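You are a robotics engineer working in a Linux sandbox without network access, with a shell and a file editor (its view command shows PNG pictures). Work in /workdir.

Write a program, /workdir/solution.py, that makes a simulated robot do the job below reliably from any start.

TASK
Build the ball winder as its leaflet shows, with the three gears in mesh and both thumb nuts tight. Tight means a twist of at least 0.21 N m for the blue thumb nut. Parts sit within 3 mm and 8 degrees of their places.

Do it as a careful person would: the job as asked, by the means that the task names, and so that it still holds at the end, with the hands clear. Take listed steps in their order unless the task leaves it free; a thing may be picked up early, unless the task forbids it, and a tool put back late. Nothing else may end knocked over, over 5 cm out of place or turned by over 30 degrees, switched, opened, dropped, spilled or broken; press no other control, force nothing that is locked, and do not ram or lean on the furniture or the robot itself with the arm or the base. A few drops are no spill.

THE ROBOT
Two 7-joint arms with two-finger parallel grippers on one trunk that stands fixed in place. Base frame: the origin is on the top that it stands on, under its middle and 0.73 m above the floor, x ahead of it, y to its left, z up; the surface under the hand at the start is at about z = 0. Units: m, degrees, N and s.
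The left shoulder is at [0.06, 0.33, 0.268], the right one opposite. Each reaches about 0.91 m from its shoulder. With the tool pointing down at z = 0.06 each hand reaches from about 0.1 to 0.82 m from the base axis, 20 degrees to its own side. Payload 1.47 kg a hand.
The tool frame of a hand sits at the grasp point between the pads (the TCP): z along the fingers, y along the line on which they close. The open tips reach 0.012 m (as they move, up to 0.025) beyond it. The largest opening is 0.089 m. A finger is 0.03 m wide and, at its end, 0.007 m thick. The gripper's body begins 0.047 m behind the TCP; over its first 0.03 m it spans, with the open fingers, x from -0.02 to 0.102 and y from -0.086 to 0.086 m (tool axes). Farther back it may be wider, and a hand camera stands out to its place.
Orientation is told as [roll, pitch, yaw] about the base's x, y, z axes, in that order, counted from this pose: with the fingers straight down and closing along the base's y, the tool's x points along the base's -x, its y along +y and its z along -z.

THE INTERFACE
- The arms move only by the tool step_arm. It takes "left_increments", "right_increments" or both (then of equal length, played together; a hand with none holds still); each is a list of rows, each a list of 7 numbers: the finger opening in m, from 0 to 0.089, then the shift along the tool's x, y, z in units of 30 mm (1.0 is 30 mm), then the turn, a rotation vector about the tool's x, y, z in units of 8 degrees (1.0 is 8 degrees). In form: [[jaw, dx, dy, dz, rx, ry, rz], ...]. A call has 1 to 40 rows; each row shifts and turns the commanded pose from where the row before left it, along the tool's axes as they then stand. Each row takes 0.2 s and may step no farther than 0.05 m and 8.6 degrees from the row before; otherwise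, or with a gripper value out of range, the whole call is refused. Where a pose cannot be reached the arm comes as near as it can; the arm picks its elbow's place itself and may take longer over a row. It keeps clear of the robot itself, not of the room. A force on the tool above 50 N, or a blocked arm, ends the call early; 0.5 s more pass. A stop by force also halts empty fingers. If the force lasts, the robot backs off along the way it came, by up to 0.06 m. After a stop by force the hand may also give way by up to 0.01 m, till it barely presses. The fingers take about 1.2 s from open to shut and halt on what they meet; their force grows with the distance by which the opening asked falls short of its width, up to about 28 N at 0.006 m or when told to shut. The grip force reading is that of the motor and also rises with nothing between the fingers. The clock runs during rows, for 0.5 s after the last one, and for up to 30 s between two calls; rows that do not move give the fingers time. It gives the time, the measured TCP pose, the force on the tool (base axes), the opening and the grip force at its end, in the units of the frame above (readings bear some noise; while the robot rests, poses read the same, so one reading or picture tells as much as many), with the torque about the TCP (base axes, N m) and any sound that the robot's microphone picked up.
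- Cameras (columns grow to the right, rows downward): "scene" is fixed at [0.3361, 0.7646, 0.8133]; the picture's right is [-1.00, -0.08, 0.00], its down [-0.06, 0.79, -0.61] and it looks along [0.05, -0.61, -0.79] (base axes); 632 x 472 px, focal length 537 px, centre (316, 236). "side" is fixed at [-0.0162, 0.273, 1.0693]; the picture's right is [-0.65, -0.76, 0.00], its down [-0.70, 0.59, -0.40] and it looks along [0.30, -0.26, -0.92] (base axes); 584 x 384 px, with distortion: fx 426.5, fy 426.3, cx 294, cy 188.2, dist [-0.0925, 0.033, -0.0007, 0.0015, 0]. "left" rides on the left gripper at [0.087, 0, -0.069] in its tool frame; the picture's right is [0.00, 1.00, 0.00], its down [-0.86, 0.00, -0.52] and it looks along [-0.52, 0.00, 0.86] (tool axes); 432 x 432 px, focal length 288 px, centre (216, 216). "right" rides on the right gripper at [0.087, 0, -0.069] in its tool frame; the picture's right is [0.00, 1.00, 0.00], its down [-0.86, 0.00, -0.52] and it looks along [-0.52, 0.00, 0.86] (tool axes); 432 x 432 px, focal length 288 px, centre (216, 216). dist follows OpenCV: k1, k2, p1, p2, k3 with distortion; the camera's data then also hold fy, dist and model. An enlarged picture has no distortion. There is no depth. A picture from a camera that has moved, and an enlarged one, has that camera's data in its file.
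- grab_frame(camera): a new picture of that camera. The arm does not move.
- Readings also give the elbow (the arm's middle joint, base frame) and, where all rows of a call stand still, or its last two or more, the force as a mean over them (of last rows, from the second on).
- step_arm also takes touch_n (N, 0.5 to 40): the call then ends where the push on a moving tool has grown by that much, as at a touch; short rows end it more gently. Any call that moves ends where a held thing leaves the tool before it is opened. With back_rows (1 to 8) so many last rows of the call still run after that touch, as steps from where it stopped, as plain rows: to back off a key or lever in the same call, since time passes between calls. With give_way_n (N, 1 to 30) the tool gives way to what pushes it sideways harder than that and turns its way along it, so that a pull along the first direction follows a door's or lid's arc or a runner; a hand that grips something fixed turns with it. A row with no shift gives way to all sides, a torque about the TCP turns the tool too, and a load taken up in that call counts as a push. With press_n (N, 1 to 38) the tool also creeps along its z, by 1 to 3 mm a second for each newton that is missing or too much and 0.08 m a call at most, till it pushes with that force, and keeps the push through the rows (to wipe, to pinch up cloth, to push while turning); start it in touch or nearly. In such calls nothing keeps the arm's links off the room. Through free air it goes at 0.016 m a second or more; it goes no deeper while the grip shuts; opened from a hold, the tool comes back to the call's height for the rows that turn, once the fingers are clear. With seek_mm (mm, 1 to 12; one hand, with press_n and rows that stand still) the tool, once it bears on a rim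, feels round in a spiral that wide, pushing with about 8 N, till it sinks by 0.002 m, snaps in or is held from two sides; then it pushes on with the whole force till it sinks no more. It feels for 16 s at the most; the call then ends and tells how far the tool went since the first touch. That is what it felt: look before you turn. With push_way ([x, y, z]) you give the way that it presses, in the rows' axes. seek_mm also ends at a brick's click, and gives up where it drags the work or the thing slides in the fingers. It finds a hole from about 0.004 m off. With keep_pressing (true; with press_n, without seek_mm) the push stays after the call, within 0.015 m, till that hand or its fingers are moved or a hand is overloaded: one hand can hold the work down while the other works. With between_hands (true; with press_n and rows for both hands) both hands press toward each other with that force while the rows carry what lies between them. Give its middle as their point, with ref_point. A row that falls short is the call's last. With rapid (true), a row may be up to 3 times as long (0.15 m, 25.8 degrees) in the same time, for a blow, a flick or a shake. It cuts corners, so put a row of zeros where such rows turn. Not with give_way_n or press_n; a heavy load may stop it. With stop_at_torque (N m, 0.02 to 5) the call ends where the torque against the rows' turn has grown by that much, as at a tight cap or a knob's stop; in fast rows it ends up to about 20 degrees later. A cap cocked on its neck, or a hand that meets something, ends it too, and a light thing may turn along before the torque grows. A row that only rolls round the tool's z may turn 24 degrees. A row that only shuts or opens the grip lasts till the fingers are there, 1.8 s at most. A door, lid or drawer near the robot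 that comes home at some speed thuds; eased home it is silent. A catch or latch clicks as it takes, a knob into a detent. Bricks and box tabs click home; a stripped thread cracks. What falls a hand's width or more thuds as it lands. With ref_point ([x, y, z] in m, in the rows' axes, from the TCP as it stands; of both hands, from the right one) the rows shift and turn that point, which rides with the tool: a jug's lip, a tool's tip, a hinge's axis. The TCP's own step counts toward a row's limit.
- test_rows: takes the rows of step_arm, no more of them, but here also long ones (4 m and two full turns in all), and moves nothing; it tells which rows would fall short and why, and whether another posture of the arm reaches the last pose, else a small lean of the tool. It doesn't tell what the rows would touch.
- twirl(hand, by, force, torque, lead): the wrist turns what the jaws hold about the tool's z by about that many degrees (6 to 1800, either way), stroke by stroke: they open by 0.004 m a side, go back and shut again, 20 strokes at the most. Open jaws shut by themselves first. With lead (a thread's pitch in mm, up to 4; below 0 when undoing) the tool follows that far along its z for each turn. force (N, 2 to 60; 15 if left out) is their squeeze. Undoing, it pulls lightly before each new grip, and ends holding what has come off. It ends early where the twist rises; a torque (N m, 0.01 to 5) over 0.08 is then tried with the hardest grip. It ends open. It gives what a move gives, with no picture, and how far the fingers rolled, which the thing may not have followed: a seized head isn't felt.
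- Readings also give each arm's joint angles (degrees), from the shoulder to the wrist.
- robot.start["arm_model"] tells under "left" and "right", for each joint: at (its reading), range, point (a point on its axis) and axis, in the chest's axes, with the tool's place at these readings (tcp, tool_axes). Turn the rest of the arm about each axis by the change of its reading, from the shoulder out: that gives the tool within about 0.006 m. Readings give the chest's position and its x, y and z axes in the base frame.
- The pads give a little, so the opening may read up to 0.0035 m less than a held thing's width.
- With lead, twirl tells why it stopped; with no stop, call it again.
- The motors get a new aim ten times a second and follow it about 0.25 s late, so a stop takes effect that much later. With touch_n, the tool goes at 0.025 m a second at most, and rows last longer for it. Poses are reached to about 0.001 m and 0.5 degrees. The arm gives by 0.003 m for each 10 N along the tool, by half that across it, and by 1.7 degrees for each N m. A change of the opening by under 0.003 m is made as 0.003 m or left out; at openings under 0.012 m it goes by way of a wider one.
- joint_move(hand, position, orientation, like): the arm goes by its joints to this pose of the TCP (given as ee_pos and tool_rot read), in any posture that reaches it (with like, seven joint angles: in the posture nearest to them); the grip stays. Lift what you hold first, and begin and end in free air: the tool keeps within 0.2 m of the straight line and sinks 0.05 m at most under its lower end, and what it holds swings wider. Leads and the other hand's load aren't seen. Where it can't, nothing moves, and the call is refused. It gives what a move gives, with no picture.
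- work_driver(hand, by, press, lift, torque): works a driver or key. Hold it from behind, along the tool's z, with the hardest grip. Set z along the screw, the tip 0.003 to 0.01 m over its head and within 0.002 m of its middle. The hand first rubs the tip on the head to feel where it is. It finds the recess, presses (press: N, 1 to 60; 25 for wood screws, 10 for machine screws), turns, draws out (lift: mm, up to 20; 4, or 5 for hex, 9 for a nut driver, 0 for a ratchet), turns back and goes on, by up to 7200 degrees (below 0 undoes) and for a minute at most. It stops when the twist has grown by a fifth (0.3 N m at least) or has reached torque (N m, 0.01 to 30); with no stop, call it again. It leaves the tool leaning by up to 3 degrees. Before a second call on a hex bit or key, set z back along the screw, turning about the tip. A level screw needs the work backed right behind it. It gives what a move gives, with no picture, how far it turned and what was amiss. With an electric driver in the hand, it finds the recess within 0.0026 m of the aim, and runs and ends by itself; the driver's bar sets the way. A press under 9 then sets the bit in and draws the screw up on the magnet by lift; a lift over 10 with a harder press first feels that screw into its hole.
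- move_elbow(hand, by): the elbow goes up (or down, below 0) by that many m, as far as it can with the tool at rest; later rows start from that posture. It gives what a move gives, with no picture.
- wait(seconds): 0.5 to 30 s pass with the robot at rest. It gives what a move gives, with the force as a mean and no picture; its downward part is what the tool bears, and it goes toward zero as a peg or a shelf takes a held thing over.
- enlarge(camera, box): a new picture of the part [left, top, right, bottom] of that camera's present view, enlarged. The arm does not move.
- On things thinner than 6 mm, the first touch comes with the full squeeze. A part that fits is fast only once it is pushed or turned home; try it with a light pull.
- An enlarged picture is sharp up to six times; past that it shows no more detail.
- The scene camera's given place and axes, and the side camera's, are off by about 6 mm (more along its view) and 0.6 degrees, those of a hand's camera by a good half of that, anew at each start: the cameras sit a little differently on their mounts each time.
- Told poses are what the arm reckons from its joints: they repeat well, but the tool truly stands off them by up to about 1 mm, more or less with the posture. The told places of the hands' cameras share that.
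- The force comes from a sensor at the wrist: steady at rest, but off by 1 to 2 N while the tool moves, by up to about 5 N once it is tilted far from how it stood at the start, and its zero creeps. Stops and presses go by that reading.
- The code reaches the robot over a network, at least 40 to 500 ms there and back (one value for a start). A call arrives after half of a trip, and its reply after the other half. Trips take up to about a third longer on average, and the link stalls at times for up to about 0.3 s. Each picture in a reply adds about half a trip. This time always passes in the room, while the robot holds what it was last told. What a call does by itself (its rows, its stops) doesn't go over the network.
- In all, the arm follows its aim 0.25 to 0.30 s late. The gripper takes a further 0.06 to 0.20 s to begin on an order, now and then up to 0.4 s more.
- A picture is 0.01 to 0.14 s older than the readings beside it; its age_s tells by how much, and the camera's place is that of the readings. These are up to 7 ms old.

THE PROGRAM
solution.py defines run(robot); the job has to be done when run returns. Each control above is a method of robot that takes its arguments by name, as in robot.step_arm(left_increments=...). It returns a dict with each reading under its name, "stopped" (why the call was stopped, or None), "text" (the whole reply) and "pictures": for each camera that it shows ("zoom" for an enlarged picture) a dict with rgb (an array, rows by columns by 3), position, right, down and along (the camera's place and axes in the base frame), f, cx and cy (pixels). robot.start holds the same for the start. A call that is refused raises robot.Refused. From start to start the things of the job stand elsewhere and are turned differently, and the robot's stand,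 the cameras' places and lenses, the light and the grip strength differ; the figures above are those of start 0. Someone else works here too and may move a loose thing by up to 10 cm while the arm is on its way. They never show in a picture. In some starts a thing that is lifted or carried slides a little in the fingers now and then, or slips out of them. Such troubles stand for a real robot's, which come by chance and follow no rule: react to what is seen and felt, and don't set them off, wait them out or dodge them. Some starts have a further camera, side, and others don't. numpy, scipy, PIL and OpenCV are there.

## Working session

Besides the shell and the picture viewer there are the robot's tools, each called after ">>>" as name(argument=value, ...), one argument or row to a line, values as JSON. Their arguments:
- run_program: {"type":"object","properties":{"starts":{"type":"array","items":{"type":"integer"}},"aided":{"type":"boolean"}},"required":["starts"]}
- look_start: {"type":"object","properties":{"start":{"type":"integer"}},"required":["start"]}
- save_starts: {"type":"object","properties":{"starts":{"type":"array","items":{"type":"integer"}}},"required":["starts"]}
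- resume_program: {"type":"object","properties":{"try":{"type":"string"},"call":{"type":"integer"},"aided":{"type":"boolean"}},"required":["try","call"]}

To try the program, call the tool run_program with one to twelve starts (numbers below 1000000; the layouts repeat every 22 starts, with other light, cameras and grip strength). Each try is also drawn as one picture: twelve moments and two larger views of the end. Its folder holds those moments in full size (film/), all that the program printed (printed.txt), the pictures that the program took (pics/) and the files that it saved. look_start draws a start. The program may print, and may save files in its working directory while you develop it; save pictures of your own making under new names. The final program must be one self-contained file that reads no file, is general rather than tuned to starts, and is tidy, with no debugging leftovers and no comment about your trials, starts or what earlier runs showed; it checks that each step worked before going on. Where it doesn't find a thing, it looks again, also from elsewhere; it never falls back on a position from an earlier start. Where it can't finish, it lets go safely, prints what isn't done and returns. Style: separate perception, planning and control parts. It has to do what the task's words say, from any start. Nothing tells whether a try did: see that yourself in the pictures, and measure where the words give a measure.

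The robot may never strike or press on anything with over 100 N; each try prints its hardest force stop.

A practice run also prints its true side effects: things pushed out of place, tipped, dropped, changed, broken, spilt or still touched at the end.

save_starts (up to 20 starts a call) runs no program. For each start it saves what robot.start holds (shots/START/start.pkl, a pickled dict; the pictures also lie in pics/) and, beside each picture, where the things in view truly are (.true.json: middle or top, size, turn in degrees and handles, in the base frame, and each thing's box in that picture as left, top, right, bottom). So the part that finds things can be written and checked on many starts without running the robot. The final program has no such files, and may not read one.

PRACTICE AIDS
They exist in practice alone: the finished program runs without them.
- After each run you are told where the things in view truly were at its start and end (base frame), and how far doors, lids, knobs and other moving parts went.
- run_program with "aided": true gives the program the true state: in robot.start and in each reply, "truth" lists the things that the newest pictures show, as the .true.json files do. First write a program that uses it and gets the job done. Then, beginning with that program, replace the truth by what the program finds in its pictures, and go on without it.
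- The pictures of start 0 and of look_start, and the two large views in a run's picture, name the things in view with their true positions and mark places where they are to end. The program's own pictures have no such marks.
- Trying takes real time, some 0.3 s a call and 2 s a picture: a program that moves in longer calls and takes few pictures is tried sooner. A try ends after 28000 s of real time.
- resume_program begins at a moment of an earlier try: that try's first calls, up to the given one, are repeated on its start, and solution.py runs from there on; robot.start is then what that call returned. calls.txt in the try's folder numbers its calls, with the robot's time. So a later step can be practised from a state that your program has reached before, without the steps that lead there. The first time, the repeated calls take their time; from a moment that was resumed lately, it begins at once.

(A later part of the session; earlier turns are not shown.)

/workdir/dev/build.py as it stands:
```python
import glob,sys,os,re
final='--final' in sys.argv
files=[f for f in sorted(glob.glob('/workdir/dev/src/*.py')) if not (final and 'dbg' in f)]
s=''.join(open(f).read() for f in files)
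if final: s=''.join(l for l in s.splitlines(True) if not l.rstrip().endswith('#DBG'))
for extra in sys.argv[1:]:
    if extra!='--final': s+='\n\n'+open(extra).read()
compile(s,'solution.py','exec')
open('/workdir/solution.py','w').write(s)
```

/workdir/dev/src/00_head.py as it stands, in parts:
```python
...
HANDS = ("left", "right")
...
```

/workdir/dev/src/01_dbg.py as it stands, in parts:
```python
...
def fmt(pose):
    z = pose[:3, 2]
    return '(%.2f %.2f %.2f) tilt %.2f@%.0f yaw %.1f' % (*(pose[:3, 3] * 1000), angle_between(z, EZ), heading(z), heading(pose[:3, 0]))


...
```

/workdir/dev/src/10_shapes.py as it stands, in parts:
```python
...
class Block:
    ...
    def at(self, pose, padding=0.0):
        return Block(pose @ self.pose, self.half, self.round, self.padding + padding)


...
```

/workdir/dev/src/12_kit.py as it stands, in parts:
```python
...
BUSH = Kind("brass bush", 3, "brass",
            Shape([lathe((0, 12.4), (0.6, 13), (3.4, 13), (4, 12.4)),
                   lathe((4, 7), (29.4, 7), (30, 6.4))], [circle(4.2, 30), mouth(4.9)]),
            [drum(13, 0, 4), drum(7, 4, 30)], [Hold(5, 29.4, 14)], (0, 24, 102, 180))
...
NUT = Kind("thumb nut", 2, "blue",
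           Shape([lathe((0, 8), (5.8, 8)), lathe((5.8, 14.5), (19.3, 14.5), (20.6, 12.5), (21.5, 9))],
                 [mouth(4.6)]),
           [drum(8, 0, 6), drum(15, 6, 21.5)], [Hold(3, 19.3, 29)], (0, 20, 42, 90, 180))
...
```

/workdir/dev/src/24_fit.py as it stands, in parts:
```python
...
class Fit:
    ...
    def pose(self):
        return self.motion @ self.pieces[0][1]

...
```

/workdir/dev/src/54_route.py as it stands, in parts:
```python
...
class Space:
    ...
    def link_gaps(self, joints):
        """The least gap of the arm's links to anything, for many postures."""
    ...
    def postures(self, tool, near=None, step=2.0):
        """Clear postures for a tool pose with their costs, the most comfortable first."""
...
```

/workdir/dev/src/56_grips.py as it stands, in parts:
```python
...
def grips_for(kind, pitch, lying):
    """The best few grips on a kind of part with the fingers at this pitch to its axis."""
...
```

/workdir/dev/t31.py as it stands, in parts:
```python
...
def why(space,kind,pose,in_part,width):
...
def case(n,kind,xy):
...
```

```bash
cd /workdir/dev; cat > t36.py <<'EOF'
from t31 import *
def detail(sp,part,pitches):
  kind=part.kind
  for pitch in pitches:
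    for g in grips_for(kind,pitch,True):
      for a in g.azimuths:
        for h in HANDS:
            w=why(sp[h],kind,part.pose,g.at(a),g.width)
            if w and not w.startswith('hit'):
                tool=part.pose@g.at(a);q=sp[h].arm.postures(tool,2)
                ok=q[q[:,3]<165];gaps=sp[h].link_gaps(ok) if len(ok) else np.zeros(1)-1
                print(pitch,a,h,w,fmt(tool),'n',len(q),'minbend %.0f'%(q[:,3].min() if len(q) else 0),'best gap %.0f'%(gaps.max()*1000),np.round(ok[gaps.argmax()]) if len(ok) else '')
if __name__=='__main__':
  for c in ((121,BUSH,(165,271)),(131,NUT,(175,-357))):
    b,part,sp=case(*c)
    detail(sp,part,(-135,-120,-105,105,120,135))
EOF
OMP_NUM_THREADS=1 python3 t36.py | cut -c1-220 | grep -v "^-\?[0-9][0-9] [0-9]* {" | head -70
```

```text
== 121 brass bush (164.84 271.74 12.06) tilt 100.79@167 yaw -18.28
-165 0 {'left': {}, 'right': {}}
-150 1 {'left': {'hit0': 8}, 'right': {'hit0': 8}}
-135 6 {'left': {'hit1': 36, 'hit0': 12, 'hit80': 2, 'follow': 4}, 'right': {'hit1': 36, 'hit0': 12, 'hit78': 2, 'way0': 4}}
-120 6 {'left': {'follow': 3, 'hit1': 39, 'hit0': 6, 'hit80': 6}, 'right': {'posture': 3, 'hit1': 39, 'hit0': 6, 'hit78': 6}}
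-105 14 {'left': {'hit81': 63, 'hit1': 63}, 'right': {'hit50': 24, 'hit79': 44, 'hit1': 58}}
105 15 {'left': {'hit1': 59, 'hit81': 75, 'hit0': 1}, 'right': {'hit1': 59, 'hit79': 69, 'hit50': 6, 'hit0': 1}}
120 6 {'left': {'hit1': 18, 'hit81': 30, 'hit0': 6}, 'right': {'hit1': 18, 'hit79': 30, 'hit0': 6}}
135 6 {'left': {'hit1': 29, 'hit81': 13, 'hit0': 12}, 'right': {'hit1': 29, 'hit79': 13, 'hit0': 12}}
150 0 {'left': {}, 'right': {}}
165 0 {'left': {}, 'right': {}}
-135 0 left follow (146.45 276.30 31.41) tilt 145.78@169 yaw -13.59 n 280 minbend 147 best gap 78 [-114.  -35.  125.  150. -146.  -52.  143.]
-135 0 right way0 (146.45 276.30 31.41) tilt 145.78@169 yaw -13.59 n 89 minbend 84 best gap 60 [50. 50. 29. 88. 16. 52. 73.]
-135 0 left follow (144.54 276.73 31.03) tilt 145.78@169 yaw -13.59 n 279 minbend 147 best gap 78 [-114.  -35.  125.  150. -146.  -52.  143.]
-135 0 right way0 (144.54 276.73 31.03) tilt 145.78@169 yaw -13.59 n 89 minbend 84 best gap 59 [50. 50. 29. 89. 16. 52. 73.]
-135 0 left follow (144.28 276.82 32.42) tilt 145.78@169 yaw -13.59 n 280 minbend 147 best gap 78 [  67.   35.  -56.  150. -146.  -52.  143.]
-135 0 right way0 (144.28 276.82 32.42) tilt 145.78@169 yaw -13.59 n 89 minbend 84 best gap 58 [50. 50. 29. 89. 16. 52. 73.]
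-135 0 left follow (146.20 276.38 32.80) tilt 145.78@169 yaw -13.59 n 281 minbend 147 best gap 78 [  67.   35.  -56.  150. -146.  -52.  143.]
-135 0 right way0 (146.20 276.38 32.80) tilt 145.78@169 yaw -13.59 n 89 minbend 84 best gap 59 [50. 50. 29. 88. 16. 52. 73.]
-120 0 left follow (144.16 276.79 29.75) tilt 160.77@170 yaw -13.25 n 170 minbend 158 best gap 60 [ 137.  -19. -107.  159.  160.  -35. -143.]
-120 0 right posture (144.16 276.79 29.75) tilt 160.77@170 yaw -13.25 n 80 minbend 86 best gap 5 [73. 43.  4. 90. 21. 50. 75.]
-120 0 left follow (142.24 277.23 29.38) tilt 160.77@170 yaw -13.25 n 166 minbend 159 best gap 58 [ 137.  -19. -107.  160.  160.  -35. -143.]
-120 0 right posture (142.24 277.23 29.38) tilt 160.77@170 yaw -13.25 n 80 minbend 86 best gap 3 [74. 43.  4. 90. 22. 50. 75.]
-120 0 left follow (143.79 276.92 31.76) tilt 160.77@170 yaw -13.25 n 171 minbend 159 best gap 59 [ 136.  -19. -106.  160.  160.  -35. -143.]
-120 0 right posture (143.79 276.92 31.76) tilt 160.77@170 yaw -13.25 n 80 minbend 86 best gap 4 [77. 43. -0. 90. 25. 52. 73.]
== 131 thumb nut (175.64 -356.22 13.54) tilt 86.25@177 yaw 169.38
-150 13 {'left': {'hit1': 39}, 'right': {'hit1': 39}}
-135 13 {'left': {'hit0': 89, 'hit47': 2}, 'right': {'hit0': 89, 'hit47': 2}}
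-120 14 {'left': {'hit0': 34, 'hit1': 36, 'hit39': 19, 'posture': 9}, 'right': {'hit0': 34, 'hit1': 36, 'hit39': 19, 'OK': 9}}
-105 15 {'left': {'hit39': 53, 'hit1': 74, 'way0': 4, 'posture': 4}, 'right': {'hit39': 53, 'hit1': 74, 'OK': 8}}
105 15 {'left': {'hit1': 66, 'hit79': 60, 'hit39': 9}, 'right': {'hit1': 66, 'hit81': 60, 'hit39': 9}}
120 14 {'left': {'hit0': 34, 'hit1': 36, 'hit39': 19, 'posture': 9}, 'right': {'hit0': 34, 'hit1': 36, 'hit39': 19, 'OK': 7, 'follow': 2}}
135 13 {'left': {'hit0': 27, 'hit1': 40, 'hit47': 10, 'hit39': 12, 'hit46': 2}, 'right': {'hit0': 27, 'hit1': 40, 'hit47': 10, 'hit39': 12, 'hit46': 2}}
150 13 {'left': {'hit0': 20, 'hit42': 6, 'hit46': 9, 'hit47': 4}, 'right': {'hit0': 20, 'hit42': 6, 'hit46': 9, 'hit47': 4}}
-120 0 left posture (171.52 -356.17 35.18) tilt 146.25@176 yaw -2.93 n 0 minbend 0 best gap -1000 
-120 0 right OK (171.52 -356.17 35.18) tilt 146.25@176 yaw -2.93 n 282 minbend 144 best gap 29 [ -51.   33.   51.  146.  152.  -51. -149.]
-120 0 left posture (167.66 -355.97 37.48) tilt 146.25@176 yaw -2.93 n 0 minbend 0 best gap -1000 
-120 0 right OK (167.66 -355.97 37.48) tilt 146.25@176 yaw -2.93 n 282 minbend 145 best gap 33 [ -56.   35.   56.  148.  149.  -53. -145.]
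-120 345 left posture (167.27 -362.00 36.64) tilt 143.14@154 yaw 5.89 n 0 minbend 0 best gap -1000 
-120 345 right OK (167.27 -362.00 36.64) tilt 143.14@154 yaw 5.89 n 264 minbend 143 best gap 30 [  27.   42.  -58.  146. -146.  -57.  113.]
-120 0 left posture (169.66 -356.08 37.35) tilt 146.25@176 yaw -2.93 n 0 minbend 0 best gap -1000 
-120 0 right OK (169.66 -356.08 37.35) tilt 146.25@176 yaw -2.93 n 282 minbend 145 best gap 32 [ -54.   34.   54.  147.  151.  -52. -147.]
-120 345 left posture (169.26 -362.11 36.51) tilt 143.14@154 yaw 5.89 n 0 minbend 0 best gap -1000 
-120 345 right OK (169.26 -362.11 36.51) tilt 143.14@154 yaw 5.89 n 264 minbend 142 best gap 29 [  26.   40.  -56.  145. -147.  -57.  115.]
-120 0 left posture (165.76 -355.87 38.98) tilt 146.25@176 yaw -2.93 n 0 minbend 0 best gap -1000 
-120 0 right OK (165.76 -355.87 38.98) tilt 146.25@176 yaw -2.93 n 282 minbend 146 best gap 35 [ -58.   36.   59.  148.  148.  -54. -143.]
-120 345 left posture (165.34 -362.26 38.08) tilt 143.14@154 yaw 5.89 n 0 minbend 0 best gap -1000 
-120 345 right OK (165.34 -362.26 38.08) tilt 143.14@154 yaw 5.89 n 262 minbend 143 best gap 33 [  30.   44.  -62.  147. -143.  -59.  109.]
-120 0 left posture (167.75 -355.99 38.85) tilt 146.25@176 yaw -2.93 n 0 minbend 0 best gap -1000 
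-120 0 right OK (167.75 -355.99 38.85) tilt 146.25@176 yaw -2.93 n 282 minbend 145 best gap 34 [ -56.   35.   57.  148.  149.  -53. -145.]
-120 345 left posture (167.33 -362.37 37.95) tilt 143.14@154 yaw 5.89 n 0 minbend 0 best gap -1000 
-120 345 right OK (167.33 -362.37 37.95) tilt 143.14@154 yaw 5.89 n 262 minbend 143 best gap 31 [  28.   41.  -58.  146. -146.  -57.  113.]
-105 0 left way0 (167.22 -355.94 36.77) tilt 161.25@175 yaw -3.09 n 58 minbend 36 best gap 23 [ 58.  78.  54.  39. -35.  81.  83.]
-105 0 right OK (167.22 -355.94 36.77) tilt 161.25@175 yaw -3.09 n 198 minbend 156 best gap 68 [ 103.  -22. -102.  159.  151.  -40. -147.]
-105 345 left posture (166.84 -361.78 35.95) tilt 155.78@138 yaw 0.95 n 0 minbend 0 best gap -1000 
-105 345 right OK (166.84 -361.78 35.95) tilt 155.78@138 yaw 0.95 n 229 minbend 153 best gap 70 [  32.   30.  -72.  157. -142.  -48.  103.]
-105 0 left way0 (165.23 -355.83 36.90) tilt 161.25@175 yaw -3.09 n 57 minbend 37 best gap 23 [ 57.  80.  61.  39. -42.  82.  85.]
-105 0 right OK (165.23 -355.83 36.90) tilt 161.25@175 yaw -3.09 n 197 minbend 157 best gap 68 [ 102.  -21. -102.  159.  151.  -40. -147.]
-105 345 left posture (164.85 -361.66 36.08) tilt 155.78@138 yaw 0.95 n 0 minbend 0 best gap -1000 
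-105 345 right OK (164.85 -361.66 36.08) tilt 155.78@138 yaw 0.95 n 224 minbend 153 best gap 71 [  32.   29.  -72.  157. -142.  -47.  103.]
-105 0 left way0 (165.31 -355.84 38.12) tilt 161.25@175 yaw -3.09 n 57 minbend 37 best gap 22 [ 57.  80.  61.  39. -42.  82.  85.]
-105 0 right OK (165.31 -355.84 38.12) tilt 161.25@175 yaw -3.09 n 198 minbend 157 best gap 68 [ 102.  -21. -101.  159.  151.  -40. -147.]
-105 345 left posture (164.91 -361.99 37.26) tilt 155.78@138 yaw 0.95 n 0 minbend 0 best gap -1000 
-105 345 right OK (164.91 -361.99 37.26) tilt 155.78@138 yaw 0.95 n 226 minbend 153 best gap 71 [  32.   29.  -73.  157. -142.  -48.  103.]
-105 0 left way0 (163.32 -355.73 38.25) tilt 161.25@175 yaw -3.09 n 58 minbend 38 best gap 23 [ 56.  83.  70.  39. -50.  84.  87.]
-105 0 right OK (163.32 -355.73 38.25) tilt 161.25@175 yaw -3.09 n 193 minbend 157 best gap 67 [ 101.  -21. -100.  159.  151.  -40. -147.]
-105 345 left posture (162.92 -361.88 37.39) tilt 155.78@138 yaw 0.95 n 0 minbend 0 best gap -1000 
-105 345 right OK (162.92 -361.88 37.39) tilt 155.78@138 yaw 0.95 n 224 minbend 154 best gap 71 [  32.   29.  -73.  157. -142.  -47.  103.]
120 180 left posture (171.52 -356.17 35.18) tilt 146.25@176 yaw 177.07 n 0 minbend 0 best gap -1000 
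120 180 right OK (171.52 -356.17 35.18) tilt 146.25@176 yaw 177.07 n 273 minbend 144 best gap 29 [-51.  33.  51. 146. 152. -51.  31.]
```

```bash
cd /workdir/dev; ls -la . src; wc -l src/*; python3 build.py; wc -l ../solution.py; df -h /workdir | tail -1; ls ../runs
```

```text
.:
total 12388
drwxr-xr-x 3 agent agent     4096 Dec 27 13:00 .
drwxr-xr-x 8 agent agent     4096 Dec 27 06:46 ..
-rw-r--r-- 1 agent agent     4193 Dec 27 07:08 ba.py
-rw-r--r-- 1 agent agent     3579 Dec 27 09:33 bench109.pkl
-rw-r--r-- 1 agent agent     3579 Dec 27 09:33 bench112.pkl
-rw-r--r-- 1 agent agent     3579 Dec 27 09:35 bench113.pkl
-rw-r--r-- 1 agent agent     3579 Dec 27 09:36 bench115.pkl
-rw-r--r-- 1 agent agent     3579 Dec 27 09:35 bench119.pkl
-rw-r--r-- 1 agent agent     3579 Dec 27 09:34 bench120.pkl
-rw-r--r-- 1 agent agent     3579 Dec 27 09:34 bench121.pkl
-rw-r--r-- 1 agent agent     3579 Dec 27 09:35 bench123.pkl
-rw-r--r-- 1 agent agent     3579 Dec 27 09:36 bench126.pkl
-rw-r--r-- 1 agent agent     3579 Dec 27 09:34 bench129.pkl
-rw-r--r-- 1 agent agent     3579 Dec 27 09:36 bench130.pkl
-rw-r--r-- 1 agent agent     3579 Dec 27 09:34 bench131.pkl
-rw-r--r-- 1 agent agent      424 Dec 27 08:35 build.py
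-rw-r--r-- 1 agent agent     8005 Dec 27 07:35 cal.pkl
-rw-r--r-- 1 agent agent 12341609 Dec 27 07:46 col.pkl
-rw-r--r-- 1 agent agent     2738 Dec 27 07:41 dbg.py
-rw-r--r-- 1 agent agent     3877 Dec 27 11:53 e1.py
-rw-r--r-- 1 agent agent     3884 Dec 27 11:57 e2.py
-rw-r--r-- 1 agent agent     3332 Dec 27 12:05 e3.py
-rw-r--r-- 1 agent agent     2833 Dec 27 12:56 e4.py
-rw-r--r-- 1 agent agent      475 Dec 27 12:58 e5.py
-rw-r--r-- 1 agent agent     6462 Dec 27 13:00 e6.py
-rw-r--r-- 1 agent agent      341 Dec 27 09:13 ed.py
-rw-r--r-- 1 agent agent     1047 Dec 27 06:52 gv.py
-rw-r--r-- 1 agent agent     1089 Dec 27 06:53 kin_test.py
-rw-r--r-- 1 agent agent     1985 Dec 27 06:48 lib0.py
-rw-r--r-- 1 agent agent      221 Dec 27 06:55 load.py
-rw-r--r-- 1 agent agent      702 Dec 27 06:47 m.py
-rw-r--r-- 1 agent agent      639 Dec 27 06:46 mont.py
-rw-r--r-- 1 agent agent      619 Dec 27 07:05 mount0.pkl
-rw-r--r-- 1 agent agent      653 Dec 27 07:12 mount1.pkl
-rw-r--r-- 1 agent agent     1216 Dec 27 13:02 o1.txt
-rw-r--r-- 1 agent agent      691 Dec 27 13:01 o2.txt
-rw-r--r-- 1 agent agent      177 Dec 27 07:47 par.sh
-rw-r--r-- 1 agent agent     3288 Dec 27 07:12 parts_fn.py
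-rw-r--r-- 1 agent agent     1478 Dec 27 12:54 replay.py
-rw-r--r-- 1 agent agent      760 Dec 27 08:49 rp.py
-rw-r--r-- 1 agent agent     1647 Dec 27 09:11 rv.py
-rw-r--r-- 1 agent agent     1340 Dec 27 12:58 sim.py
drwxr-xr-x 2 agent agent     4096 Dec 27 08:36 src
-rw-r--r-- 1 agent agent      579 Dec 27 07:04 t1.py
-rw-r--r-- 1 agent agent     2668 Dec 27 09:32 t10.py
-rw-r--r-- 1 agent agent      469 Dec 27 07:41 t11.py
-rw-r--r-- 1 agent agent      714 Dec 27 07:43 t12.py
-rw-r--r-- 1 agent agent     1261 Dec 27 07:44 t13.py
-rw-r--r-- 1 agent agent     1684 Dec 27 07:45 t14.py
-rw-r--r-- 1 agent agent     1002 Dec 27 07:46 t15.py
-rw-r--r-- 1 agent agent     1225 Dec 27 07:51 t16.py
-rw-r--r-- 1 agent agent     1038 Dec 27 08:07 t17.py
-rw-r--r-- 1 agent agent      529 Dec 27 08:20 t18.py
-rw-r--r-- 1 agent agent      973 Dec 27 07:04 t2.py
-rw-r--r-- 1 agent agent      433 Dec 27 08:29 t20.py
-rw-r--r-- 1 agent agent     1837 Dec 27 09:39 t21.py
-rw-r--r-- 1 agent agent      545 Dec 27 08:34 t22.py
-rw-r--r-- 1 agent agent      470 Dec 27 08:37 t23.py
-rw-r--r-- 1 agent agent      670 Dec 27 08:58 t24.py
-rw-r--r-- 1 agent agent      262 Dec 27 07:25 t3.py
-rw-r--r-- 1 agent agent     1152 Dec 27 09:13 t30.py
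-rw-r--r-- 1 agent agent     1829 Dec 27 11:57 t31.py
-rw-r--r-- 1 agent agent     1092 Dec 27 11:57 t32.py
-rw-r--r-- 1 agent agent      680 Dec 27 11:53 t33.py
-rw-r--r-- 1 agent agent      253 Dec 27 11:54 t34.py
-rw-r--r-- 1 agent agent     1329 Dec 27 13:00 t35.py
-rw-r--r-- 1 agent agent      775 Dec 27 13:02 t36.py
-rw-r--r-- 1 agent agent      557 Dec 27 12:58 t37.py
-rw-r--r-- 1 agent agent     2215 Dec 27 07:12 t4.py
-rw-r--r-- 1 agent agent     1093 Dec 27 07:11 t5.py
-rw-r--r-- 1 agent agent     1380 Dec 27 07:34 t6.py
-rw-r--r-- 1 agent agent     1688 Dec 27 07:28 t7.py
-rw-r--r-- 1 agent agent     1605 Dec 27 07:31 t8.py
-rw-r--r-- 1 agent agent     1306 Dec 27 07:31 t9.py
-rw-r--r-- 1 agent agent      556 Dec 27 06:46 tab.py
-rw-r--r-- 1 agent agent     3737 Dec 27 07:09 x_c2.py
-rw-r--r-- 1 agent agent     4112 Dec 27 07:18 x_c3.py
-rw-r--r-- 1 agent agent     1362 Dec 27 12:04 x_col.py
-rw-r--r-- 1 agent agent     3808 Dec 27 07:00 x_collect.py
-rw-r--r-- 1 agent agent     1524 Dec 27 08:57 x_m.py

src:
total 176
drwxr-xr-x 2 agent agent  4096 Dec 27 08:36 .
drwxr-xr-x 3 agent agent  4096 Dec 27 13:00 ..
-rw-r--r-- 1 agent agent  2538 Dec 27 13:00 00_head.py
-rw-r--r-- 1 agent agent  2578 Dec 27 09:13 01_dbg.py
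-rw-r--r-- 1 agent agent  6412 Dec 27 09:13 10_shapes.py
-rw-r--r-- 1 agent agent 10179 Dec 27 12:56 12_kit.py
-rw-r--r-- 1 agent agent 12296 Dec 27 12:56 20_view.py
-rw-r--r-- 1 agent agent  6164 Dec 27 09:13 24_fit.py
-rw-r--r-- 1 agent agent 12956 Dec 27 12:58 30_find.py
-rw-r--r-- 1 agent agent  5166 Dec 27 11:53 32_bench.py
-rw-r--r-- 1 agent agent  5887 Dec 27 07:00 50_arm.py
-rw-r--r-- 1 agent agent  4984 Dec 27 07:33 52_clear.py
-rw-r--r-- 1 agent agent  7618 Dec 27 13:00 54_route.py
-rw-r--r-- 1 agent agent 15754 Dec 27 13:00 56_grips.py
-rw-r--r-- 1 agent agent  3359 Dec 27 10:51 58_seats.py
-rw-r--r-- 1 agent agent 11797 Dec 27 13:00 70_hand.py
-rw-r--r-- 1 agent agent  9813 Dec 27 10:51 72_look.py
-rw-r--r-- 1 agent agent  8440 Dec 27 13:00 74_handle.py
-rw-r--r-- 1 agent agent  9104 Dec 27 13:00 80_job.py
    95 src/00_head.py
    52 src/01_dbg.py
   147 src/10_shapes.py
   184 src/12_kit.py
   265 src/20_view.py
   117 src/24_fit.py
   247 src/30_find.py
   119 src/32_bench.py
   115 src/50_arm.py
   116 src/52_clear.py
   159 src/54_route.py
   336 src/56_grips.py
    68 src/58_seats.py
   275 src/70_hand.py
   181 src/72_look.py
   192 src/74_handle.py
   211 src/80_job.py
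  2879 total
2879 ../solution.py
/dev/vda        252G  4.2G   77G   6% /
003_start0
004_start0
005_start0
006_start0
007_start0
008_start0
009_start109
009_start120
009_start131
010_start112
010_start113
010_start115
010_start119
010_start121
010_start123
010_start126
010_start129
010_start130
011_start0
011_start1
011_start3
012_start0
012_start1
013_start1
014_start0
014_start3
014_start4
015_start3
016_start3
017_start0
018_start1
019_start3
020_start5
020_start6
020_start7
020_start8
021_start0
021_start14
021_start17
021_start6
022_start0
022_start14
022_start17
022_start6
023_start0
024_start0
025_start11
026_start1
026_start10
026_start13
026_start14
026_start19
026_start2
026_start20
026_start3
026_start6
026_start9
```

```bash
cd /workdir/dev; cat src/00_head.py src/01_dbg.py src/10_shapes.py src/12_kit.py
```

```text
"""Build the ball winder from its kit with the two-arm robot.

The file is laid out in five parts:

  KIT         the shapes of the parts and where they sit on the base
  PERCEPTION  finding and measuring things in the hand cameras' pictures
  PLANNING    arm kinematics, clearances, choice of grips and viewpoints
  CONTROL     moving the hands, gripping, setting in, screwing
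  JOB         the leaflet's steps, each one checked before the next

Lengths are in metres and angles in degrees.  A pose is a 4 x 4 matrix in the
robot's base frame unless its name says otherwise.
"""
import contextlib
import functools
import itertools
from dataclasses import dataclass, field

import cv2
import numpy as np
from scipy.spatial import ConvexHull
from scipy.spatial.transform import Rotation

MM = 0.001
EX, EY, EZ = np.eye(3)
HANDS = ("left", "right")


def unit(v):
    v = np.asarray(v, float)
    return v / np.maximum(np.linalg.norm(v, axis=-1, keepdims=True), 1e-12)


def rotation(rotvec):
    """Rotation matrix of a rotation vector in radians."""
    return cv2.Rodrigues(np.asarray(rotvec, float))[0]


def rotvec(matrix):
    return Rotation.from_matrix(matrix).as_rotvec()


def turn(axis, degrees):
    return rotation(unit(axis) * np.radians(degrees))


def swing(a, b):
    """The shortest rotation that takes direction a to direction b."""
    axis = np.cross(unit(a), unit(b))
    if np.linalg.norm(axis) < 1e-9:
        axis = np.cross(a, EX if abs(unit(a)[0]) < 0.9 else EY)
    return turn(axis, angle_between(a, b))


def angle_between(a, b):
    return float(np.degrees(np.arccos(np.clip(unit(a) @ unit(b), -1, 1))))


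def heading(v):
    return float(np.degrees(np.arctan2(v[1], v[0])))


def wrap(degrees, period=360.0):
    return (degrees + period / 2) % period - period / 2


def make_pose(position=(0, 0, 0), matrix=np.eye(3)):
    pose = np.eye(4)
    pose[:3, :3], pose[:3, 3] = matrix, position
    return pose


def inverse(pose):
    return make_pose(-pose[:3, :3].T @ pose[:3, 3], pose[:3, :3].T)


def apply(pose, points):
    return np.asarray(points, float) @ pose[:3, :3].T + pose[:3, 3]


def shifted(pose, shift):
    return make_pose(pose[:3, 3] + shift, pose[:3, :3])


def turned(pose, matrix, pivot):
    return make_pose(pivot + matrix @ (pose[:3, 3] - pivot), matrix @ pose[:3, :3])


def spun(pose, degrees):
    """The pose turned about its own z axis."""
    return pose @ make_pose(matrix=turn(EZ, degrees))


def distance(a, b):
    return float(np.linalg.norm(np.asarray(a) - np.asarray(b)))


LOG = []
CALLS = [0]
VERBOSE = [0]
SHOTS = []


def fmt(pose):
    z = pose[:3, 2]
    return '(%.2f %.2f %.2f) tilt %.2f@%.0f yaw %.1f' % (*(pose[:3, 3] * 1000), angle_between(z, EZ), heading(z), heading(pose[:3, 0]))


def mm(v):
    return '[' + ' '.join('%.2f' % (x * 1000) for x in np.ravel(v)) + ']'


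def note(*words):
    with open('notes.txt', 'a') as f:
        print('#%d' % CALLS[0], *words, file=f)


def trace(control, arguments, reply):
    CALLS[0] += 1
    import pickle
    with open('replies.pkl', 'ab') as f:
        pickle.dump((control, arguments, dict(reply, text=reply['text'][-600:], pictures={k: dict(p, rgb=cv2.imencode('.png', p['rgb'])[1]) for k, p in reply.get('pictures', {}).items()})), f)
    if control in ('grab_frame', 'enlarge') or 'left_ee_pos' not in reply:
        return
    h = arguments.get('hand') or ('left' if 'left_increments' in arguments else 'right' if 'right_increments' in arguments else VERBOSE[0] or 'left')
    VERBOSE[0] = h
    with open('trace.txt', 'a') as f:
        opts = {k: v for k, v in arguments.items() if 'increments' not in k and k not in ('like', 'position', 'orientation', 'hand')}
        print('#%d' % CALLS[0], '%.1f' % reply['t'], control, h, len(arguments.get(h + '_increments', [])), opts, mm(reply[h + '_ee_pos']), reply[h + '_tool_rot'], 'F', reply[h + '_contact_force'],
              'M', reply[h + '_moment'], 'jaw', reply[h + '_opening'], reply[h + '_grip_force'], reply['stopped'], reply.get('sound') or '', file=f)
        if control == 'twirl' or 'seek_mm' in arguments or 'press_n' in arguments or 'heard' in reply['text'] or 'sound' in reply['text']:
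            print('   TEXT', ' | '.join(l for l in reply['text'].split('\n') if not l.startswith(('left_', 'right_', 'chest', 't:'))), file=f)


def show(view, items, label, screens=()):
    im = cv2.resize(view.rgb[..., ::-1], None, fx=1.5, fy=1.5, interpolation=cv2.INTER_CUBIC).copy()
    for shape, pose in items:
        e = expected_edges(view, shape, pose, screens_before(view, shape, pose, screens))
        for p, o in zip(e.pixels, e.outline):
            cv2.circle(im, tuple((((p + 0.5) * 1.5 - 0.5) * 16).round().astype(int).tolist()), 12, (255, 0, 255) if o else (255, 80, 0), -1, cv2.LINE_AA, 4)
    cv2.putText(im, '#%d %s' % (CALLS[0], label), (3, 18), 0, 0.6, (0, 255, 255), 1)
    cv2.imwrite('o%04d_%s.jpg' % (CALLS[0], label.split()[0]), im)


def keep_optics(rig):
    import pickle
    pickle.dump({n: (h.optics.mount_error, h.optics.gains, h.optics.base) for n, h in rig.hands.items()}, open('optics.pkl', 'wb'))


# =============================================================================
# KIT
# =============================================================================

def ring(radius, z, count=48):
    a = np.arange(count) * 2 * np.pi / count
    return np.stack([radius * np.cos(a), radius * np.sin(a), np.full(count, z)], 1)


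def lathe(*profile, count=48):
    """Corners of a convex turned solid; the profile is (z, radius) pairs in mm."""
    return np.vstack([ring(r, z, count) for z, r in profile]) * MM


def prism(outline, bottom, top):
    """Corners of an upright convex prism; sizes in mm."""
    return np.array([(x, y, z) for x, y in outline for z in (bottom, top)], float) * MM


def box(xs, ys, zs):
    return prism(list(itertools.product(xs, ys)), *zs)


def circle(radius, z):
    return ring(radius, z) * MM


def mouth(radius):
    """The rim of a bore in a part's underside."""
    return circle(radius, 0)[::-1]


def rectangle(half_x, half_y, z):
    return np.array([(half_x, half_y, z), (-half_x, half_y, z),
                     (-half_x, -half_y, z), (half_x, -half_y, z)]) * MM


class Shape:
    """A union of convex solids, with the rims of its holes drawn on them.

    Each rim is a closed polygon that runs anticlockwise seen from outside.
    """

    def __init__(self, solids, rims=(), spacing=1.5 * MM):
        self.solids = [np.asarray(s, float) for s in solids]
        hulls = [ConvexHull(s) for s in self.solids]
        planes = [h.equations[np.unique(h.equations.round(5) + 0.0, axis=0, return_index=True)[1]]
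                  for h in hulls]
        self.planes = np.vstack(planes)
        self.first_plane = np.cumsum([0] + [len(p) for p in planes[:-1]])
        self.corners = np.vstack(self.solids)
        self.low, self.high = self.corners.min(0), self.corners.max(0)
        self.middle = (self.low + self.high) / 2
        self.reach = np.linalg.norm(self.corners - self.middle, axis=1).max()
        edges = [self._hull_edges(h) for h in hulls] + [self._rim_edges(r) for r in rims]
        self._sample_edges(*(np.concatenate(e) for e in zip(*edges)), spacing)

    @staticmethod
    def _hull_edges(hull):
        face, corner = np.nonzero(hull.neighbors > np.arange(len(hull.neighbors))[:, None])
        left, right = hull.equations[face, :3], hull.equations[hull.neighbors[face, corner], :3]
        start = hull.points[hull.simplices[face, (corner + 1) % 3]]
        end = hull.points[hull.simplices[face, (corner + 2) % 3]]
        bent = (left * right).sum(1) < 0.9999
        return start[bent], end[bent], left[bent], right[bent]

    @staticmethod
    def _rim_edges(rim):
        normal = np.tile(unit(np.cross(rim[1] - rim[0], rim[2] - rim[1])), (len(rim), 1))
        return rim, np.roll(rim, -1, axis=0), normal, normal

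    def _sample_edges(self, start, end, left, right, spacing):
        length = np.linalg.norm(end - start, axis=1)
        count = np.ceil(length / spacing + 0.0137).astype(int)
        edge = np.repeat(np.arange(len(count)), count)
        along = (np.concatenate([np.arange(n) for n in count]) + 0.5) / count[edge]
        points = start[edge] + along[:, None] * (end - start)[edge]
        left, right = left[edge], right[edge]
        bend = (left * right).sum(1)
        is_rim = bend > 0.99999
        buried = np.zeros(len(points), bool)
        for out, into in ((left, right), (right, left)):
            slide = unit(out - into * bend[:, None])
            buried |= self.depth(points + 0.1 * MM * slide - 0.002 * MM * into) > 0
            buried |= self.depth(points - 0.1 * MM * slide + 0.002 * MM * into) > 0
        keep = is_rim | ~buried
        self.points, self.left, self.right = points[keep], left[keep], right[keep]
        self.tangents = unit(end - start)[edge][keep]
        self.lengths = (length / count)[edge][keep]
        self.sharp = (is_rim | (bend < np.cos(np.radians(25))))[keep]

    def depth(self, points):
        """How far inside the shape each point lies; below zero outside."""
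        heights = points @ self.planes[:, :3].T + self.planes[:, 3]
        return -np.maximum.reduceat(heights, self.first_plane, axis=1).min(1)

    def may_hide(self, eye, centre, radius):
        """A quick test of whether the shape can stand between the eye and a ball."""
        shares = np.linspace(0, 1, 40)
        sight = eye + shares[:, None] * (centre - eye)
        return bool((self.depth(sight) > -radius * shares - distance(eye, centre) / 78).any())

    def crossings(self, eye, points, margin):
        """Whether the shape lies before, and whether behind, each point seen from the eye."""
        normals = self.planes[:, :3].T.astype(np.float32)
        room = -(eye @ normals + self.planes[:, 3] - margin).astype(np.float32)
        rate = (points - eye).astype(np.float32) @ normals
        at = room / np.where(np.abs(rate) < 1e-12, 1e-12, rate)
        enter = np.maximum.reduceat(np.where(rate < 0, at, 0), self.first_plane, axis=1)
        leave = np.minimum.reduceat(np.where(rate < 0, 9, at), self.first_plane, axis=1)
        hit = enter < leave
        return (hit & (enter < 1)).any(1), (hit & (leave > 1)).any(1)

    def visible_edges(self, eye):
        """The edge samples seen from the eye, and for each whether it is on the outline."""
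        sight = eye - self.points
        left, right = (self.left * sight).sum(1) > 0, (self.right * sight).sum(1) > 0
        index = np.flatnonzero((left != right) | (left & right & self.sharp))
        before, behind = self.crossings(eye, self.points[index], -0.04 * MM)
        outline = (left != right)[index] & ~behind
        return index[~before], outline[~before]


@dataclass
class Block:
    """A box, or a cylinder about its z axis, that the robot has to keep clear of."""
    pose: np.ndarray
    half: tuple
    round: bool = False
    padding: float = 0.0

    def at(self, pose, padding=0.0):
        return Block(pose @ self.pose, self.half, self.round, self.padding + padding)


def slab(xs, ys, zs):
    """A box between these limits in mm."""
    limits = np.array([xs, ys, zs]) * MM
    return Block(make_pose(limits.mean(1)), tuple(np.ptp(limits, axis=1) / 2))


def drum(radius, bottom, top, x=0.0, y=0.0):
    """An upright cylinder; sizes in mm."""
    centre = np.array([x, y, (bottom + top) / 2]) * MM
    return Block(make_pose(centre), (radius * MM, radius * MM, (top - bottom) / 2 * MM), True)


def moved(corners, x=0.0, y=0.0, z=0.0):
    return corners + np.array([x, y, z]) * MM


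def toothed_disc(teeth):
    """A gear's body: module 4, 12 mm thick, with a tooth on its x axis."""
    pitch = 2.0 * teeth
    flank = [(pitch - 6.5, 2.9), (pitch - 4.45, 2.91), (pitch - 0.4, 2.58), (pitch + 3.3, 0.95)]
    tooth = prism(flank + [(x, -y) for x, y in flank], 0.4, 12)
    return ([lathe((0.4, pitch - 4.45), (12, pitch - 4.45))]
            + [tooth @ turn(EZ, 360 * k / teeth).T for k in range(teeth)])


def annulus(*profile, count=32):
    """A ring with a convex section of (z, radius) pairs in mm, as a chain of convex pieces."""
    section = np.array([(radius, 0, z) for z, radius in profile]) * MM
    return [np.vstack([section @ turn(EZ, 360 * (k + end) / count).T for end in (0, 1)]) for k in range(count)]


def wire_eye(z, radius, wire):
    """An upright ring of round wire."""
    section = [(wire * np.sin(a), radius + wire * np.cos(a)) for a in np.arange(16) * np.pi / 8]
    return [moved(piece @ turn(EX, 90).T, z=z) for piece in annulus(*section, count=12)]


@dataclass(frozen=True)
class Hold:
    """A stretch of a part's z axis where the fingers may close on it; sizes in mm."""
    bottom: float
    top: float
    width: float
    azimuths: tuple = tuple(range(0, 360, 15))   # of the tool's x axis; the pads close across it
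    cost: float = 0.0


@dataclass(eq=False)
class Kind:
    """A sort of part.  Its z axis points up its bore or tenon, from the end that goes on first."""
    name: str
    count: int
    colour: str
    shape: Shape
    blocks: list
    holds: list
    rests: tuple            # tilts of its z axis at which it can come to rest, likeliest first
    period: float = 0.0     # it looks the same after this turn about z; 0 if it is round
    teeth: int = 0
    marker: Shape = None    # the piece of a gear that tells one tooth from the next
    body: Shape = None      # what has the part's colour, if it also has steel pieces
    perches: tuple = (0.0,)     # heights in mm above the ground at which it may be kept

    stands: bool = True     # whether it can safely be stood on the mat

    def __post_init__(self):
        self.body = self.body or self.shape

    @property
    def lies(self):
        """The tilts at which it lies on its side."""
        return [tilt for tilt in self.rests if 35 < tilt < 110 and not self.teeth]


SLANT = 25.0
PIN_ON_HEAD = make_pose([0, 0, 56 * MM], turn(EY, SLANT))
PIN_ON_CRANK = make_pose([-41 * MM, 0, 12 * MM])
SQUARE = (0, 90, 180, 270)

BUSH = Kind("brass bush", 3, "brass",
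            Shape([lathe((0, 12.4), (0.6, 13), (3.4, 13), (4, 12.4)),
                   lathe((4, 7), (29.4, 7), (30, 6.4))], [circle(4.2, 30), mouth(4.9)]),
            [drum(13, 0, 4), drum(7, 4, 30)], [Hold(5, 29.4, 14)], (0, 24, 102, 180))
CRANK_PIN = moved(lathe((12, 3), (50.8, 3), (52, 1.8)), -41)
CRANK_GEAR = Kind("crank gear", 1, "red",
                  Shape(toothed_disc(28) + [lathe((12, 16), (24.8, 16)), CRANK_PIN], [circle(7.3, 24.8)]),
                  [drum(59.4, 0, 12), drum(16, 12, 25), drum(3, 12, 52, x=-41)],
                  [Hold(12, 24.8, 32)], (0, 8, 160), 360, 28, Shape([CRANK_PIN]))
IDLER = Kind("idler gear", 1, "white",
             Shape(toothed_disc(14) + [lathe((12, 14), (24.8, 14))], [circle(7.3, 24.8)]),
             [drum(31.4, 0, 12), drum(14, 12, 25)], [Hold(12, 24.8, 28)],
             (0, 15, 180, 90), 360 / 14, 14)
SQUARE_HUB = np.vstack([box((-12, 12), (-12, 12), (12, 26.2)), rectangle(10.5, 10.5, 27.7)])
SPOOL_GEAR = Kind("spool gear", 1, "black",
                  Shape(toothed_disc(12) + [SQUARE_HUB], [circle(7.25, 27.7)]),
                  [drum(27.4, 0, 12), slab((-12, 12), (-12, 12), (12, 28))],
                  [Hold(12, 26.2, 24, SQUARE)], (0, 17, 180, 90), 90, 12, Shape([SQUARE_HUB]))
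WASHER = Kind("washer", 2, "steel",
              Shape(annulus((0, 12.4), (0.6, 13), (2.4, 13), (3, 12.4), (3, 5.05), (2.25, 4.3), (0.75, 4.3), (0, 5.05))),
              [drum(13, 0, 3)], [Hold(-3, 3, 26)], (0, 20), perches=(8.0, 0.0))
NUT = Kind("thumb nut", 2, "blue",
           Shape([lathe((0, 8), (5.8, 8)), lathe((5.8, 14.5), (19.3, 14.5), (20.6, 12.5), (21.5, 9))],
                 [mouth(4.6)]),
           [drum(8, 0, 6), drum(15, 6, 21.5)], [Hold(3, 19.3, 29)], (0, 20, 42, 90, 180))
CRANK_GRIP = Kind("crank grip", 1, "brown",
                  Shape([lathe((0, 7.9), (12.5, 7.9)), lathe((12.5, 11), (50, 11), (55, 7))], [mouth(4)]),
                  [drum(8, 0, 12.5), drum(11, 12.5, 55)], [Hold(12.5, 50, 22)], (0, 90))
HEAD_BLOCK = np.vstack([rectangle(18.9, 18.9, 0.3),
                        apply(PIN_ON_HEAD, rectangle(18.9 / np.cos(np.radians(SLANT)), 18.9, 0))])
HEAD = Kind("spool head", 1, "wood",
            Shape([HEAD_BLOCK, apply(PIN_ON_HEAD, lathe((-1, 4), (56.2, 4), (57.7, 2.5)))]),
            [slab((-19, 19), (-19, 19), (0, 50)), slab((-21, 21), (-19, 19), (-14, 0)).at(PIN_ON_HEAD),
             drum(4, 0, 58).at(PIN_ON_HEAD)],
            [Hold(0, 56, 38, (0, 180)), Hold(0, 47, 38, (90, 270))], (0, 15, 90), 360,
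            body=Shape([HEAD_BLOCK]))
DISC = Kind("spool disc", 1, "red",
            Shape([lathe((0, 40), (4.2, 40), count=64), lathe((4.2, 11), (19.6, 11))], [circle(4.25, 19.6)]),
            [drum(40, 0, 4.5), drum(11, 4.5, 20)], [Hold(4.5, 19.6, 22)], (0, 11, 152, 180))
SPOOL = Kind("winding spool", 1, "cream",
             Shape([lathe((0, 16.05), (40.5, 16.05), (71.8, 14.6), (77, 11))], [mouth(5)]),
             [drum(16, 0, 77)], [Hold(0, 44, 32)], (0, 90, 180))
GUIDE_FOOT = box((-7.9, 7.9), (-5.9, 5.9), (15, 44.8))
GUIDE = Kind("yarn guide", 1, "black",
             Shape([box((-6, 6), (-4, 4), (0, 15)), GUIDE_FOOT, lathe((44.8, 2), (120, 2), count=24)]
                   + wire_eye(128, 8, 1.3)),
             [slab((-14, 14), (-12, 12), (0, 15)), slab((-8, 8), (-6, 6), (15, 45)),
              drum(2, 45, 120), slab((-10, 10), (-2, 2), (118, 138))],
             [Hold(15, 44, 16, (90, 270)), Hold(15, 44, 12, (0, 180), 0.5)], (0, 92), 180,
             body=Shape([GUIDE_FOOT]), perches=(2.0, 0.0), stands=False)
POST_BODY = [lathe((15, 8), (18.3, 8), (22.9, 5.7)), lathe((22.9, 5.7), (35, 5.7)),
             lathe((35, 5.7), (39, 8), (49, 8), (51, 6))]
POST = Kind("tension post", 2, "green", Shape([lathe((0, 3.2), (0.8, 4), (15, 4))] + POST_BODY),
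            [drum(4, 0, 15), drum(8, 15, 51)], [Hold(36, 49, 16)], (0, 90, 180),
            body=Shape(POST_BODY), stands=False)
STAND = Kind("wooden stand", 2, "wood",
             Shape([box((-11.7, 11.7), (-11.7, 11.7), (0, 16.8))], [circle(4.6, 16.8)]),
             [slab((-12, 12), (-12, 12), (0, 17))], [], (0,), 90)
KINDS = (CRANK_GEAR, DISC, IDLER, SPOOL_GEAR, WASHER, NUT, BUSH, HEAD, SPOOL, CRANK_GRIP, POST, STAND, GUIDE)

# The base's frame: the middle of the board's top, y along the board toward the crank.
CRANK_AXLE, IDLER_AXLE, SPOOL_AXLE = (10.05, 71.85, 46.4), (10.05, -12.9, 46.4), (10.05, -65.7, 29.2)
AXLES = (CRANK_AXLE, IDLER_AXLE, SPOOL_AXLE)    # x, y and height in mm
POST_HOLES, GUIDE_HOLE = ((-52, -40), (-52, -82)), (-46, -126)
CLEATS = ([((70.5 * side, 78.4 * side), (-87.2, 87.2), (-20, -12.8)) for side in (1, -1)]
          + [((-42.1, 42.1), (145.5 * side, 153.4 * side), (-20, -12.8)) for side in (1, -1)])
AXLES_SHAPE = Shape([moved(lathe((0, 3.95), (top - 1, 3.95), (top, 2.95)), x, y) for x, y, top in AXLES])
BASE_SHAPE = Shape(
    [box((-69.9, 69.9), (-144.9, 144.9), (-19.5, 0))] + [box(*cleat) for cleat in CLEATS] + AXLES_SHAPE.solids,
    [moved(circle(4.4, 0), *hole) for hole in POST_HOLES] + [moved(rectangle(4.4, 6.4, 0), *GUIDE_HOLE)],
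    spacing=3 * MM)
BASE_BLOCKS = ([slab((-70, 70), (-145, 145), (-20, 0))] + [slab(*cleat) for cleat in CLEATS]
               + [drum(4, 0, top, x, y) for x, y, top in AXLES])
TABLE_LEVEL, MAT_LEVEL, BOARD_LEVEL = 0.0, 9.3 * MM, 29.2 * MM

# How widely each material's tint scatters, and its colours from shade to full light.
MATERIALS = {
    "mat": (0.018, (54, 80, 74), (85, 127, 120), (110, 162, 154)),
    "table": (0.016, (110, 90, 60), (209, 184, 139), (248, 232, 182), (255, 255, 212)),
    "board": (0.016, (177, 152, 106), (236, 217, 161), (255, 255, 205)),
    "wood": (0.035, (78, 58, 30), (135, 101, 56), (215, 168, 104)),
    "cream": (0.022, (81, 78, 60), (200, 188, 154), (250, 244, 206), (255, 255, 252)),
    "white": (0.022, (70, 71, 60), (180, 176, 158), (246, 246, 230), (255, 255, 255)),
    "steel": (0.025, (120, 116, 108), (190, 190, 184), (255, 255, 255)),
    "black": (0.04, (15, 16, 14), (46, 46, 42), (84, 83, 78)),
    "brown": (0.04, (36, 27, 18), (70, 51, 34), (132, 96, 71)),
    "red": (0.035, (90, 48, 24), (158, 94, 59), (207, 135, 95)),
    "brass": (0.07, (58, 42, 3), (123, 90, 21), (240, 215, 120)),
    "green": (0.055, (30, 56, 37), (59, 95, 63), (108, 155, 112)),
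    "blue": (0.04, (24, 42, 53), (62, 97, 129), (103, 136, 168)),
}
GLOSSY = ("brass", "green", "blue", "black")
BACKDROPS = (("mat",), ("table",), ("mat", "table", "board"))

# What stands round the base, in the base's frame.
LEAFLET_SHAPE = Shape([np.array([(x, y, z) for y in (-211, 211)
                                 for x, z in ((220, -20), (373, 245), (420, -20))]) * MM], spacing=50 * MM)
GROUND_BLOCKS = [slab((-160, 425), (-430, 430), (-60, -19.9)), slab((-1000, 1000), (-1000, 1000), (-200, -29.2))]
ROOM_BLOCKS = [slab((425, 1000), (-1000, 1000), (-200, 2000)),
               slab((-1000, 1000), (-1500, -610), (-200, 2000)),
               Block(make_pose([0.383, 0, 0.0625], turn(EY, 30)), (0.1, 0.212, 0.156))]
MAT_AREA = ((-0.16, 0.425), (-0.43, 0.43))
BOARD_AREA = ((-0.07, 0.07), (-0.145, 0.145))
BENCH_AREA = ((-0.33, 0.42), (-0.6, 0.66))


def beyond(area, base, points):
    """How far each point lies outside a rectangle of the base's frame; below zero inside."""
    local = apply(inverse(base), points)[..., :2]
    return np.max(np.abs(local - np.mean(area, 1)) - np.ptp(area, 1) / 2, -1)


def ground_level(base, points):
    return np.select([beyond(BOARD_AREA, base, points) < 0, beyond(MAT_AREA, base, points) < 0],
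                     [BOARD_LEVEL, MAT_LEVEL], TABLE_LEVEL)
```

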